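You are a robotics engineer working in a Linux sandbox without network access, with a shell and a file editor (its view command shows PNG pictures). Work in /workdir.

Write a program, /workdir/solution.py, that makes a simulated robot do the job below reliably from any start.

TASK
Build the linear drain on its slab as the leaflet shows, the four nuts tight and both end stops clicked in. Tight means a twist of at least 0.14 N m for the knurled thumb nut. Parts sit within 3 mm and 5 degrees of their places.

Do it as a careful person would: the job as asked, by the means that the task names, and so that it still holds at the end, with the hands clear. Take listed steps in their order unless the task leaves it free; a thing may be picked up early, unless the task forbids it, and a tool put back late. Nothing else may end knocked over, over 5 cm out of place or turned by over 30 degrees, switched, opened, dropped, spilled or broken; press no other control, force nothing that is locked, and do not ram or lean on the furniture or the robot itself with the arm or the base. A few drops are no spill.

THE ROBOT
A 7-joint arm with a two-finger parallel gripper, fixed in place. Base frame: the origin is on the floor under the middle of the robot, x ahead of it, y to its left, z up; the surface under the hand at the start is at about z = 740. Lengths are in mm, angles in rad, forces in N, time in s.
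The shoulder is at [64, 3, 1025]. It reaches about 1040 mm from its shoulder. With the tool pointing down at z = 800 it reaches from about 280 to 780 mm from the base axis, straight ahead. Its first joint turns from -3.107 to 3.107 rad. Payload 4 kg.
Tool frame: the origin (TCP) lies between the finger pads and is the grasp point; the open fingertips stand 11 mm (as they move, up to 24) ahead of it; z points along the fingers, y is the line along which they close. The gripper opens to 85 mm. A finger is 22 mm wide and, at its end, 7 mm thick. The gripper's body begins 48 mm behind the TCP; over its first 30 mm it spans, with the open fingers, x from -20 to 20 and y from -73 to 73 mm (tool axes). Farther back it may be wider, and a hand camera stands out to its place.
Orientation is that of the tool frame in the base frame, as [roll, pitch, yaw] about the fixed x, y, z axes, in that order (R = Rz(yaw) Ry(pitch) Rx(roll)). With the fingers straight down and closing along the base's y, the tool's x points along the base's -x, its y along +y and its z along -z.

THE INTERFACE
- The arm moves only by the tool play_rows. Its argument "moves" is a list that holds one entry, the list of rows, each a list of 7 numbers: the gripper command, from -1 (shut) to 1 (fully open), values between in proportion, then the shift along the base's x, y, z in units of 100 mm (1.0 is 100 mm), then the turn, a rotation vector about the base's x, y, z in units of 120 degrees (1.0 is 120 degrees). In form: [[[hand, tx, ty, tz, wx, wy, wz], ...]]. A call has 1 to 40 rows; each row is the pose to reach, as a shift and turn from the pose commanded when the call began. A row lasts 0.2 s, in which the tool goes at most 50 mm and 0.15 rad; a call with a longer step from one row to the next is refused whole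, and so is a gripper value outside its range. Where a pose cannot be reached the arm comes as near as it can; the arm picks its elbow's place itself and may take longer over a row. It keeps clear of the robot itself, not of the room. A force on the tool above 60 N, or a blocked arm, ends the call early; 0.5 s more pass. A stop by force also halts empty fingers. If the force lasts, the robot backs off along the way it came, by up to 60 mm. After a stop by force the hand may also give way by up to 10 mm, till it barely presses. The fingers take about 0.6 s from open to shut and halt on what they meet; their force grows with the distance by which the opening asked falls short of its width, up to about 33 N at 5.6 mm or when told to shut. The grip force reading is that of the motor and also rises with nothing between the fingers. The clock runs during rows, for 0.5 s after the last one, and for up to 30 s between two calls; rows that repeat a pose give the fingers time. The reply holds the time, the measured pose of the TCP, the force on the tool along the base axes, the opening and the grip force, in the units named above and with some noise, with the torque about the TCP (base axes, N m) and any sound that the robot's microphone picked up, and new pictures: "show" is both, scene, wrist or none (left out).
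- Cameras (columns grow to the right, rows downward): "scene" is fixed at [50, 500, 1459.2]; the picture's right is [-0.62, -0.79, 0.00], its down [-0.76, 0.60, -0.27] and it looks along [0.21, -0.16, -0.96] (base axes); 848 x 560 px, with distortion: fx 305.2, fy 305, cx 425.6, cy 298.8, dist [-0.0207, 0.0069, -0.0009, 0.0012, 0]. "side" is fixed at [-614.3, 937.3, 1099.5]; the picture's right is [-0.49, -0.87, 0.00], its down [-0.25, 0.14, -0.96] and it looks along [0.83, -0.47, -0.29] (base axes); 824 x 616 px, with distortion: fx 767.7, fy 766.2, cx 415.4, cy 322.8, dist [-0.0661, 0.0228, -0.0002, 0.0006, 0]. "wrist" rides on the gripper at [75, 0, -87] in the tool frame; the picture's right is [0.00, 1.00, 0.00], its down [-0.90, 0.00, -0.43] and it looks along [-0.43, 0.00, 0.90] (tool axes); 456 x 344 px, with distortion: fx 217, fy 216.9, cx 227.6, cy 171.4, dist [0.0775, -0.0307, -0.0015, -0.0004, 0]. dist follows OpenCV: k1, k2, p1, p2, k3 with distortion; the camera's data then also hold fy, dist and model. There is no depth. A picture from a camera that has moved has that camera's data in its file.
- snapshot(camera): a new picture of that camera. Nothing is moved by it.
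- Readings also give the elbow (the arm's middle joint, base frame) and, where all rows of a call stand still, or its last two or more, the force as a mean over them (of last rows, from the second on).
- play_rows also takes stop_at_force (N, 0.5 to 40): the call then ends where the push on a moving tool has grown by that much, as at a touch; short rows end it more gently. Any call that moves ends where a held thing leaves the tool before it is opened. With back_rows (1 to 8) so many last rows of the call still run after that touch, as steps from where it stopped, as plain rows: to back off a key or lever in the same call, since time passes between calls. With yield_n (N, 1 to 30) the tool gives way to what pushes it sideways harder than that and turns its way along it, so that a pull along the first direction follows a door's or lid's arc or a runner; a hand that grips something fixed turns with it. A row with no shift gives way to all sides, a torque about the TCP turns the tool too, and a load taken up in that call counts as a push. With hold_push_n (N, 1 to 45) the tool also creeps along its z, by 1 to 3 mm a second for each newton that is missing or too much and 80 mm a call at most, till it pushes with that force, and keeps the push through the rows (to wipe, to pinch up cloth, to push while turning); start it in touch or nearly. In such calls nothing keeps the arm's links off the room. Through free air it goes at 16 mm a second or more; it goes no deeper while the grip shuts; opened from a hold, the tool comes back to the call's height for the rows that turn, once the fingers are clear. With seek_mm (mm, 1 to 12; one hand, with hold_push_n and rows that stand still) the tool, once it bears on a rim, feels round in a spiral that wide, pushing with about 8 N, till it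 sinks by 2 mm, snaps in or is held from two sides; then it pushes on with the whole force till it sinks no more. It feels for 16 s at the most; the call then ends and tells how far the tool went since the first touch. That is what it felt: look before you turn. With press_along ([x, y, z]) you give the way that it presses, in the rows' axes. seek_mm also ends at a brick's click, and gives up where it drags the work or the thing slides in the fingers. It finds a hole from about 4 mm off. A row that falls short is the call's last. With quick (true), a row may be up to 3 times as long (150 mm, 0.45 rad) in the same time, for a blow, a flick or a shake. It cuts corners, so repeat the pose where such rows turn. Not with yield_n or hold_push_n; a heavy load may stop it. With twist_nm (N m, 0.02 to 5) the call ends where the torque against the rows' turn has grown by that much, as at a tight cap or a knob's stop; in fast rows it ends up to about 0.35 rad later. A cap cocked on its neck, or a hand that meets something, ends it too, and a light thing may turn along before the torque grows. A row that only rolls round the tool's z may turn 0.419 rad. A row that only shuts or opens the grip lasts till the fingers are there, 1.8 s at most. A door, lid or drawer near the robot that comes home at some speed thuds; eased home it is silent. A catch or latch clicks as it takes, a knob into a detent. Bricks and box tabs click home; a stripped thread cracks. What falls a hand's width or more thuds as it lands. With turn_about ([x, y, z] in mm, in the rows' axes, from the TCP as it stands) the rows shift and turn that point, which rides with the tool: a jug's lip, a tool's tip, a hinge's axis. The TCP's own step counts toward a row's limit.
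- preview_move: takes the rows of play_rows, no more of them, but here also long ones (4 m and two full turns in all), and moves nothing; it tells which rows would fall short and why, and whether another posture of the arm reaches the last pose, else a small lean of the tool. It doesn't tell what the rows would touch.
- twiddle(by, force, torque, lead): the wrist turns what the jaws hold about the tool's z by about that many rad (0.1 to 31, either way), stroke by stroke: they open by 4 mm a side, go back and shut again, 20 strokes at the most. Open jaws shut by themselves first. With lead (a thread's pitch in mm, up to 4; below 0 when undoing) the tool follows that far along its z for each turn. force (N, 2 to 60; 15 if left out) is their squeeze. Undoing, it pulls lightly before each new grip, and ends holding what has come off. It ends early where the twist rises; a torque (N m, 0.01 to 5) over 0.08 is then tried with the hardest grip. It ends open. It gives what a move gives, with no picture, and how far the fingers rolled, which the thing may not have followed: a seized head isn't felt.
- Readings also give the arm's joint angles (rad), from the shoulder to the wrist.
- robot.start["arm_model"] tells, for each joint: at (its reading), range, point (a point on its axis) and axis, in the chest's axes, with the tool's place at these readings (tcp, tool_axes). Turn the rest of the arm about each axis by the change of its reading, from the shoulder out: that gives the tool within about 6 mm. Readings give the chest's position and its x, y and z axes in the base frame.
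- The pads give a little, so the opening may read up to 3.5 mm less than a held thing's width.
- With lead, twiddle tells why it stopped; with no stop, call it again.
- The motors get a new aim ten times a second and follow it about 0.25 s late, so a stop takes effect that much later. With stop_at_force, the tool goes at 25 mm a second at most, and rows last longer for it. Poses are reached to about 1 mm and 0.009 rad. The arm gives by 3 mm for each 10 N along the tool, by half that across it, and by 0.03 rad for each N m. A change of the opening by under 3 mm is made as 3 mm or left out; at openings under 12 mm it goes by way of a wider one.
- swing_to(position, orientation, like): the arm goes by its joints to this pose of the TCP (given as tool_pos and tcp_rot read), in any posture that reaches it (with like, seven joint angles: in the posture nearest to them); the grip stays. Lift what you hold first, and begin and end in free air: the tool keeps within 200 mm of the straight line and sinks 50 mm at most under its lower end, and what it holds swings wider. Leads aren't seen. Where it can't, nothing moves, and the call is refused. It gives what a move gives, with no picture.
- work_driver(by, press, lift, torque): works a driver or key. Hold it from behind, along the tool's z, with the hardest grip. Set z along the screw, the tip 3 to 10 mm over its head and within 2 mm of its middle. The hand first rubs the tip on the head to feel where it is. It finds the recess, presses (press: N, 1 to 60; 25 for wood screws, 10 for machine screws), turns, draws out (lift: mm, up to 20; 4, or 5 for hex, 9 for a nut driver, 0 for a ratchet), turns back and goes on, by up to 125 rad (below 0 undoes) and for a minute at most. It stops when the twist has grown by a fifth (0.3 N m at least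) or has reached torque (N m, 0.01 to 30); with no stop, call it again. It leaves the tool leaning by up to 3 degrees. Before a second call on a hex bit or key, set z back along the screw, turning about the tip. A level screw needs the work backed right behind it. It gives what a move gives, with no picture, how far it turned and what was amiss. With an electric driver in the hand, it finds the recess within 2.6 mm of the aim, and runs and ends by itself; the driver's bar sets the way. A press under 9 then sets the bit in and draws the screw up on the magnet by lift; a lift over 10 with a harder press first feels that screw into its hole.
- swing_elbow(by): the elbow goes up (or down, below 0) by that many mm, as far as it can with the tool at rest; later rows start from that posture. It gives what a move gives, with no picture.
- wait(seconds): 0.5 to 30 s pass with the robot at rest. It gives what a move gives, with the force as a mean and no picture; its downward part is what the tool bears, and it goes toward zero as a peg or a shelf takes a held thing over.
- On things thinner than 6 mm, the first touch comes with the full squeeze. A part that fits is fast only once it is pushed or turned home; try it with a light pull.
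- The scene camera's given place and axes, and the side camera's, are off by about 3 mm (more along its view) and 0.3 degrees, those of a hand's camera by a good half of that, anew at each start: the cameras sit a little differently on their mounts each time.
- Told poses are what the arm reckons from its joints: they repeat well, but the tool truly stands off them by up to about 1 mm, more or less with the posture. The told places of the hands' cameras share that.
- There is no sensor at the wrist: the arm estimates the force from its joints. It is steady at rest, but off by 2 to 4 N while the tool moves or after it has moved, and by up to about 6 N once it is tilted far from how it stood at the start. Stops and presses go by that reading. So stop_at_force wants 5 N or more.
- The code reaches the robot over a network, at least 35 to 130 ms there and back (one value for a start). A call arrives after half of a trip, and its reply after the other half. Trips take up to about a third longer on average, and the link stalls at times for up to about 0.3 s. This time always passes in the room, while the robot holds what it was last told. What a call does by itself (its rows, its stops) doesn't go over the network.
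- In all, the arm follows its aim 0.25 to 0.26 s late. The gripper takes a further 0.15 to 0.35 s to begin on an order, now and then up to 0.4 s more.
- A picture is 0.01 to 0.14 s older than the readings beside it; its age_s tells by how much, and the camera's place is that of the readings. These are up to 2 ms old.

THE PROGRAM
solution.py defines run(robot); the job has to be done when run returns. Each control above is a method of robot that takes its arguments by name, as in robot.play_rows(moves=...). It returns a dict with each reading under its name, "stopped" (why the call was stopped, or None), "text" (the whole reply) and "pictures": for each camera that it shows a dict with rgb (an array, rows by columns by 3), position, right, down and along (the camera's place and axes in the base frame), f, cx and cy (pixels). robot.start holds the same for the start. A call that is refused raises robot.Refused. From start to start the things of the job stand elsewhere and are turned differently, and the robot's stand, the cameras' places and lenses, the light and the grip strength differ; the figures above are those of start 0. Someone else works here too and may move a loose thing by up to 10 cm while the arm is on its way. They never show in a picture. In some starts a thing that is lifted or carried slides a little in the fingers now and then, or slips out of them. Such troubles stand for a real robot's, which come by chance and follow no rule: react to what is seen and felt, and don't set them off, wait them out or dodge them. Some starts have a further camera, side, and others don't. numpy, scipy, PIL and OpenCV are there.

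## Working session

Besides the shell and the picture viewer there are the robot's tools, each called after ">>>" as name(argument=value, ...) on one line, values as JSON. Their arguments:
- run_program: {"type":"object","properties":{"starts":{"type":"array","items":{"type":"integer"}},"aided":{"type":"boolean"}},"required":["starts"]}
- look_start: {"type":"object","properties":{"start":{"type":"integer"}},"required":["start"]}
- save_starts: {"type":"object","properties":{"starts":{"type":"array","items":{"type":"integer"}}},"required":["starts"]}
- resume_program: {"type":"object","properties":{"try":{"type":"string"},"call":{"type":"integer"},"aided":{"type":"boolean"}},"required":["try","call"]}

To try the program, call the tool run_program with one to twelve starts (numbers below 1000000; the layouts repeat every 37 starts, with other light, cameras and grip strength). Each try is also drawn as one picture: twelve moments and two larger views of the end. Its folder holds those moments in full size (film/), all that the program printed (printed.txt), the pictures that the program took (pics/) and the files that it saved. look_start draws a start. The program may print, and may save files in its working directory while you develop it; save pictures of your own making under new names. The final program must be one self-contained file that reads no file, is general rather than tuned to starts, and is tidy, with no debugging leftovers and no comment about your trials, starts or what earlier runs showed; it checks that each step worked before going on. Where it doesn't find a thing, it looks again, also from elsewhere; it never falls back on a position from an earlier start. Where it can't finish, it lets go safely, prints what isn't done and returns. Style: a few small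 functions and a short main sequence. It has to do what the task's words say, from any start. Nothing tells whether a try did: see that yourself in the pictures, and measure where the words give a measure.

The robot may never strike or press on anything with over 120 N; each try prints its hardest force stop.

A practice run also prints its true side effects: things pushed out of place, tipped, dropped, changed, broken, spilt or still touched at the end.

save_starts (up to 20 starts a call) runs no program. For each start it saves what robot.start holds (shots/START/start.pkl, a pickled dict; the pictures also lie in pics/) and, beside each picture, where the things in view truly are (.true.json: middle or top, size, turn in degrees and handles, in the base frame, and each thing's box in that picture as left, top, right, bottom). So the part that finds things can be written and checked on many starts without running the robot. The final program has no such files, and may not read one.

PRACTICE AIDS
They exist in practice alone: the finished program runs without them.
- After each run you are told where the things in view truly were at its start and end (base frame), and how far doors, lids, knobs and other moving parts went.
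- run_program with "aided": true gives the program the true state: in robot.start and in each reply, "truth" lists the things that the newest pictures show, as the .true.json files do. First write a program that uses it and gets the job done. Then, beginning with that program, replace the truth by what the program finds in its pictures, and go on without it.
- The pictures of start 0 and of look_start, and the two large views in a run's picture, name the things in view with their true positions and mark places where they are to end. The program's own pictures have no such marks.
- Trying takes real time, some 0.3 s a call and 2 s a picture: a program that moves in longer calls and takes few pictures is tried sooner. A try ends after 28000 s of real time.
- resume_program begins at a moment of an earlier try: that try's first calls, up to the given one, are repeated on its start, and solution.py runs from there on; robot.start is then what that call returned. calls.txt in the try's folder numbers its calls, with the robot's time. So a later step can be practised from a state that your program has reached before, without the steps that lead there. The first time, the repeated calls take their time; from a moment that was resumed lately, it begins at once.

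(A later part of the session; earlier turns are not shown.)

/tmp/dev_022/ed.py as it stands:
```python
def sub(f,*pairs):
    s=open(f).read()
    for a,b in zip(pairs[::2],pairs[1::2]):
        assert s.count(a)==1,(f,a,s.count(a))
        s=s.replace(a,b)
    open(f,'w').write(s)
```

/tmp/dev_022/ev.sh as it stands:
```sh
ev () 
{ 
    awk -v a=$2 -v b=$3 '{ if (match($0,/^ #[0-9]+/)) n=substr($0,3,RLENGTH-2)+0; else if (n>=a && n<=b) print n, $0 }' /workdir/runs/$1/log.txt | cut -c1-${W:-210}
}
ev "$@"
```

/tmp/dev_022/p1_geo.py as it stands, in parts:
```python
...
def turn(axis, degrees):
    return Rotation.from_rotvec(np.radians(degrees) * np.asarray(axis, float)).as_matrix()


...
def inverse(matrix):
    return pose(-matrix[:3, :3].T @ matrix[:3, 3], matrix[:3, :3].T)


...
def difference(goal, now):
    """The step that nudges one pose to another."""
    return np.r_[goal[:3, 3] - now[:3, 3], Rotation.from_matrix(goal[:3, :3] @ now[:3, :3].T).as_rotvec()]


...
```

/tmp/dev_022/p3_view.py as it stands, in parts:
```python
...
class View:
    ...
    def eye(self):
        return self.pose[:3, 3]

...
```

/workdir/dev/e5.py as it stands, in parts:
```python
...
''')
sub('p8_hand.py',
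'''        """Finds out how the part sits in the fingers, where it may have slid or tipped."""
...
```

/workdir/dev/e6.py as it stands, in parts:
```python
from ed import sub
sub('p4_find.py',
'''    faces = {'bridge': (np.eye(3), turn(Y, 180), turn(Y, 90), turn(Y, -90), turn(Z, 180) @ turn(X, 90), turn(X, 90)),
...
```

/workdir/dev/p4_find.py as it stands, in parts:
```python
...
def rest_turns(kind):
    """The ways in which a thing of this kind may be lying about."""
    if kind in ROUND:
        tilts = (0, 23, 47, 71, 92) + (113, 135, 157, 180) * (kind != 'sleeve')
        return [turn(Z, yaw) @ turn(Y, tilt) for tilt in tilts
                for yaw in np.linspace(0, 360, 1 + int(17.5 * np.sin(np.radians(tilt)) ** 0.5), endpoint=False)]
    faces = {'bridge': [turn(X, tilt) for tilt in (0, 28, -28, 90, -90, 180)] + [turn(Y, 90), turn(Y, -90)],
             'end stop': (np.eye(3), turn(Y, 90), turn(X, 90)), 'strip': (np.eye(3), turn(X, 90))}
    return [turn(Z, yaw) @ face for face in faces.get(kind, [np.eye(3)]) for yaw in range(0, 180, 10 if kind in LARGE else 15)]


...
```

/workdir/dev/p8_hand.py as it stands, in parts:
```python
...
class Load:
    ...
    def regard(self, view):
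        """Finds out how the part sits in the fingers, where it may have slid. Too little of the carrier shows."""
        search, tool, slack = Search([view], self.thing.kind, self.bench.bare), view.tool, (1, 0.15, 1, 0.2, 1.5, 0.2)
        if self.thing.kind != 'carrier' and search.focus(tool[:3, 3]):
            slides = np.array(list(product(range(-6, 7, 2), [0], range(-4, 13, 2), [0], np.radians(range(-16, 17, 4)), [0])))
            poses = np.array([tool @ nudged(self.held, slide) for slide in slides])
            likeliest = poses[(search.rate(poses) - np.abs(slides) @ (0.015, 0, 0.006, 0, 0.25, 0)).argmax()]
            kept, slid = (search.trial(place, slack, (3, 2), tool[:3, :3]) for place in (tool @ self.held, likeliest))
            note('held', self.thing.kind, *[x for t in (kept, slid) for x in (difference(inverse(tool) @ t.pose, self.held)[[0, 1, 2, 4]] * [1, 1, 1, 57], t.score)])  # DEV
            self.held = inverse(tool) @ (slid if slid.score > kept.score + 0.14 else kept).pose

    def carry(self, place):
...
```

```bash
cd /workdir/dev; python3 - <<'EOF'
from ed import sub
sub('p8_hand.py',"""            self.held = inverse(tool) @ (slid if slid.score > kept.score + 0.14 else kept).pose
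""","""            _, _, sunk, _, pitch, _ = difference(inverse(tool) @ slid.pose, self.held)
            doubt = 0.14 + 0.45 * abs(pitch) + 0.03 * max(0, -sunk)
            self.held = inverse(tool) @ (slid if slid.score > kept.score + doubt else kept).pose
""")
sub('p4_find.py',"""             'end stop': (np.eye(3), turn(Y, 90), turn(X, 90)), 'strip': (np.eye(3), turn(X, 90))}
""","""             'end stop': [turn(X, tilt) for tilt in (0, 35, -35, 90)] + [turn(Y, 90)], 'strip': [np.eye(3), turn(X, 90)]}
""")
EOF
W=150 bash ev.sh 023_start114 560 700 | grep -v "found.* s0.[0-5]\|relocated\|heard\|short" | head -70; grep -h "inspected end stop" ../runs/02[123]_*/log.txt | awk '{print $NF}' | sort -n | tr '\n' ' '
```

```text
562 found strip [485.85 417.37 750.79] 0.36 <strip [485. 419.6 759.8] z[0.39 -0.39 0.83] x46.7 s0.84>
564 refit <strip [484.7 419.3 763.6] z[0.3 -0.49 0.82] x45.9 s0.85> [-0.25 -0.3 3.81 6.44 -5.7 -0.73]
564 turning <strip [484.7 419.3 763.6] z[0.3 -0.49 0.82] x45.9 s0.85> 5.37 79 85 tool [0.69 0.71 0.17 -0.26 0.45 -0.85] <strip [508.4 330.9 759.4] z[-
566 refit <strip [484.3 418.4 761.6] z[0.29 -0.48 0.83] x47.0 s0.69> [-0.46 -0.93 -1.93 -0.14 -1.77 0.76]
566 refit <strip [484.8 419.4 763.5] z[0.31 -0.48 0.82] x46.1 s0.78> [0.54 0.99 1.88 -0.31 1.84 -0.6]
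569 MISHAP the strip is not in the fingers
575 refit <strip [485.5 419.2 763.2] z[0.34 -0.41 0.85] x45.3 s0.40> [0.71 -0.2 -0.33 -5.49 2.77 -1.08]
575 found strip [505.02 469.86 750.79] 0.41 <strip [498.5 450.1 754.8] z[0.1 0.01 0.99] x69.3 s0.97>
575 NO GRASP <strip [485.5 419.2 763.2] z[0.34 -0.41 0.85] x45.3 s0.40>
577 anew <strip [498. 449.7 755.6] z[0.12 0.03 0.99] x69.3 s0.80> <strip [497.9 449.5 755.6] z[0.13 0.04 0.99] x69.3 s0.80>
577 refit <strip [498. 449.7 755.6] z[0.12 0.03 0.99] x69.3 s0.80> [-0.48 -0.38 0.76 -0.9 1.28 -0.]
577 building <strip [498. 449.7 755.6] z[0.12 0.03 0.99] x69.3 s0.80> 1.41 46 53 69.31 135.12
579 refit <strip [498.3 450.5 758.4] z[0.25 -0.03 0.97] x69.2 s0.67> [0.26 0.81 2.79 3.09 7.39 -0.67]
579 refit <strip [498.1 449.9 756.1] z[0.12 0.02 0.99] x69.1 s0.73> [-0.16 -0.67 -2.3 -2.54 -7.41 0.43]
582 MISHAP the strip is not in the fingers
588 refit <strip [498.9 449.7 756.4] z[-0. -0. 1.] x71.9 s0.17> [0.76 -0.16 0.35 1.22 -7.04 2.99]
588 found strip [518.38 476.99 750.79] 0.21 <strip [506.2 451.6 760.3] z[0.93 -0.36 -0.] x68.7 s0.94>
588 found strip [494.98 422.39 750.79] 0.10 <strip [506.2 451.6 760.3] z[0.93 -0.36 -0.] x68.7 s0.93>
588 NO GRASP <strip [498.9 449.7 756.4] z[-0. -0. 1.] x71.9 s0.17>
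590 refit <strip [506.1 451.7 760.3] z[0.93 -0.36 0.] x68.7 s1.07> [-0.17 0.14 0.01 -0. -0. 0.04]
590 turning <strip [506.1 451.7 760.3] z[0.93 -0.36 0.] x68.7 s1.07> 29.10 12 22 tool [0.93 -0.36 0. 0.09 0.24 -0.97] <strip [446.2 268.7 772.9] z[1. 
592 refit <strip [506.4 451.6 760.3] z[0.93 -0.36 -0.] x68.7 s1.05> [0.3 -0.09 -0.01 0. 0. -0.08]
592 refit <strip [506.2 451.7 760.3] z[0.93 -0.36 0.] x68.7 s1.09> [-0.13 0.04 -0.03 -0. -0. 0.03]
598 held strip [-0.47 -0.01 0.12 0.3] 0.62 [-1.73 0.02 -0.31 -3.38] 0.70
603 refit <strip [445.7 269.2 772.9] z[1. 0. -0.] x90.1 s0.88> [-0.47 0.48 -0.02 0. 0. 0.07]
603 turning <strip [445.7 269.2 772.9] z[-1. -0. 0.] x90.1 s0.88> 28.77 12 26 tool [1. 0. -0. 0. -0.26 -0.97] <strip [477.3 237.6 772.9] z[-0.5 0.87 -
605 refit <strip [445.8 270.2 772.9] z[-1. 0. -0.] x89.8 s0.68> [0.09 1.03 -0.01 -0. -0. -0.3]
605 refit <strip [445.7 270.2 772.9] z[-1. 0. 0.] x89.8 s0.81> [-0.09 0.02 -0.01 0. 0. 0.08]
611 held strip [-0.52 -0.01 0.27 0.4] 0.25 [-5.99 0.01 -4.03 15.75] 0.19
616 refit <strip [477. 236.5 772.9] z[-0.5 0.87 0.] x30.0 s0.98> [-0.25 -1.06 -0.01 0. 0. -0.04]
616 turning <strip [477. 236.5 772.9] z[-0.5 0.87 0.] x30.0 s0.98> 28.04 12 26 tool [0.5 -0.87 -0. -0. 0. -1.] <strip [477.3 237.6 772.9] z[-0.5 0.87 
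618 refit <strip [477.7 236.9 772.9] z[-0.5 0.87 -0.] x30.0 s0.80> [0.7 0.39 -0.02 -0. -0. 0.06]
618 refit <strip [477.7 236.9 772.9] z[-0.5 0.87 0.] x30.0 s0.94> [0.04 0.04 -0.01 0. 0. -0.04]
624 held strip [0.12 0.04 0.07 -0.27] 0.19 [-2.21 0.06 -3.93 15.74] 0.25
629 refit <strip [476.9 236.7 772.9] z[-0.5 0.86 0.] x30.2 s0.97> [-0.34 -0.87 -0.01 -0. 0. 0.2]
629 turning <strip [476.9 236.7 772.9] z[-0.5 0.86 0.] x30.2 s0.97> 29.16 12 26 tool [0.5 -0.86 -0. -0.37 -0.21 -0.91] <strip [477.3 299.8 772.9] z[-0
631 refit <strip [477.7 237.1 772.9] z[-0.5 0.86 -0.] x30.1 s0.60> [0.75 0.44 -0.02 0. -0. -0.06]
631 refit <strip [477.7 237.2 772.9] z[-0.5 0.86 0.] x30.2 s0.82> [0.07 0.01 0.01 -0. 0. 0.08]
637 held strip [0.13 -0.01 0.32 -0.07] 0.28 [-6.1 0.02 -4.11 11.85] 0.34
642 refit <strip [477.1 298.7 772.9] z[-0.5 0.87 0.] x29.9 s0.96> [-0.21 -1.13 -0.03 -0. 0. -0.06]
642 turning <strip [477.1 298.7 772.9] z[-0.5 0.87 0.] x29.9 s0.96> 28.28 12 26 tool [0.5 -0.87 -0. -0. 0. -1.] <strip [508.4 268.7 772.9] z[-0.5 0.87
644 refit <strip [477.9 298.6 772.9] z[-0.5 0.87 -0.] x30.1 s0.77> [0.84 -0.08 -0. 0. -0. 0.15]
644 refit <strip [478. 299.1 772.9] z[-0.49 0.87 0.] x29.7 s0.88> [0.03 0.47 0. -0. 0. -0.43]
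650 held strip [0.25 0.05 0.07 -0.21] 0.19 [-2.25 0.07 -3.91 11.88] 0.23
655 refit <strip [508.2 267.3 772.9] z[-0.51 0.86 0.] x30.4 s0.93> [-0.23 -1.32 -0.02 -0. 0. 0.38]
655 turning <strip [508.2 267.3 772.9] z[-0.51 0.86 0.] x30.4 s0.93> 28.29 12 26 tool [0.51 -0.86 -0. -0. 0. -1.] <strip [555.1 284.2 772.9] z[-0.5 0.
657 refit <strip [508.9 267.6 772.9] z[-0.51 0.86 -0.] x30.4 s0.77> [0.69 0.24 -0.01 0. -0. 0.02]
657 refit <strip [508.8 267.7 772.9] z[-0.5 0.86 0.] x30.3 s0.89> [-0.03 0.12 -0.02 -0. 0. -0.1]
663 held strip [0.11 0.03 0.09 -0.76] 0.18 [-2.45 0.06 -4.07 11.91] 0.22
668 refit <strip [555.3 283.8 772.9] z[-0.5 0.86 0.] x30.3 s0.98> [0.24 -0.39 -0.01 0. -0. 0.32]
668 turning <strip [555.3 283.8 772.9] z[-0.5 0.86 0.] x30.3 s0.98> 28.49 12 26 tool [0.5 -0.86 -0. -0. 0. -1.] <strip [562.8 229.7 772.9] z[-0.5 0.87
670 refit <strip [554.6 283.2 772.9] z[-0.51 0.86 -0.] x30.6 s0.75> [-0.71 -0.57 -0.01 -0. 0. 0.32]
670 refit <strip [554.5 283.3 772.9] z[-0.51 0.86 0.] x30.4 s0.91> [-0.15 0.06 -0.04 0. -0. -0.25]
676 held strip [0.05 0.05 0.04 -0.2] 0.16 [-2.5 0.09 -4.02 11.8] 0.23
679 MISHAP there is no way to grip the strip
683 refit <strip [562.4 229. 772.9] z[-0.51 0.86 0.] x30.4 s0.92> [-0.42 -0.7 -0.02 0. -0. 0.36]
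683 turning <strip [562.4 229. 772.9] z[-0.51 0.86 0.] x30.4 s0.92> 28.29 12 26 tool [0.51 -0.86 -0. -0. 0. -1.] <strip [469.5 260.9 772.9] z[-0.5 0.8
685 refit <strip [563.1 229.2 772.9] z[-0.51 0.86 -0.] x30.5 s0.79> [0.74 0.17 -0.01 -0. 0. 0.1]
685 refit <strip [563.1 229.4 772.9] z[-0.5 0.86 0.] x30.3 s0.89> [-0.08 0.16 -0.01 0. -0. -0.21]
691 held strip [0.09 0.03 0.03 -0.09] 0.18 [0.09 0.03 0.03 -0.09] 0.18
696 refit <strip [469.3 260.2 772.9] z[-0.5 0.87 0.] x29.9 s0.96> [-0.17 -0.71 -0.02 -0. 0. -0.09]
696 turning <strip [469.3 260.2 772.9] z[-0.5 0.87 0.] x29.9 s0.96> 11.15 79 85 tool [0.87 0.5 -0. -0.44 0.77 -0.47] <strip [500.6 229.8 759.4] z[0. -
698 refit <strip [471.3 260. 772.9] z[-0.5 0.87 -0.] x29.7 s0.59> [1.95 -0.18 -0. 0. -0. -0.17]
698 refit <strip [470.2 260.4 769.9] z[-0.5 0.87 -0.02] x29.8 s0.90> [-1.08 0.33 -3.06 -0.6 -0.69 0.05]
0.34 0.35 0.35 0.36 0.36 0.37 0.37 0.37 0.37 0.38 0.39 0.41 0.41 0.41 0.42 0.42 0.42 0.42 0.42 0.43 0.59 0.63 0.64 0.64 0.64 0.66 0.67 0.67 0.70 0.71 0.71 0.72 0.72 0.73 0.73 0.73 0.74 0.74 0.75 0.75 0.75 0.76 0.76 0.76 0.76 0.77 0.77 0.77 0.78 0.78 0.78 0.79 0.79 0.79 0.79 0.80 0.80 0.80 0.80 0.80 0.80 0.80 0.82 0.82 0.82 0.82 0.82 0.82 0.83 0.84 0.84 0.85 0.86 0.86 0.86 0.87 0.88 0.88 0.88 0.88 0.88 0.89 0.90 0.90 0.90 0.92 0.94 0.94 0.95 0.95 0.95 0.95 
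```

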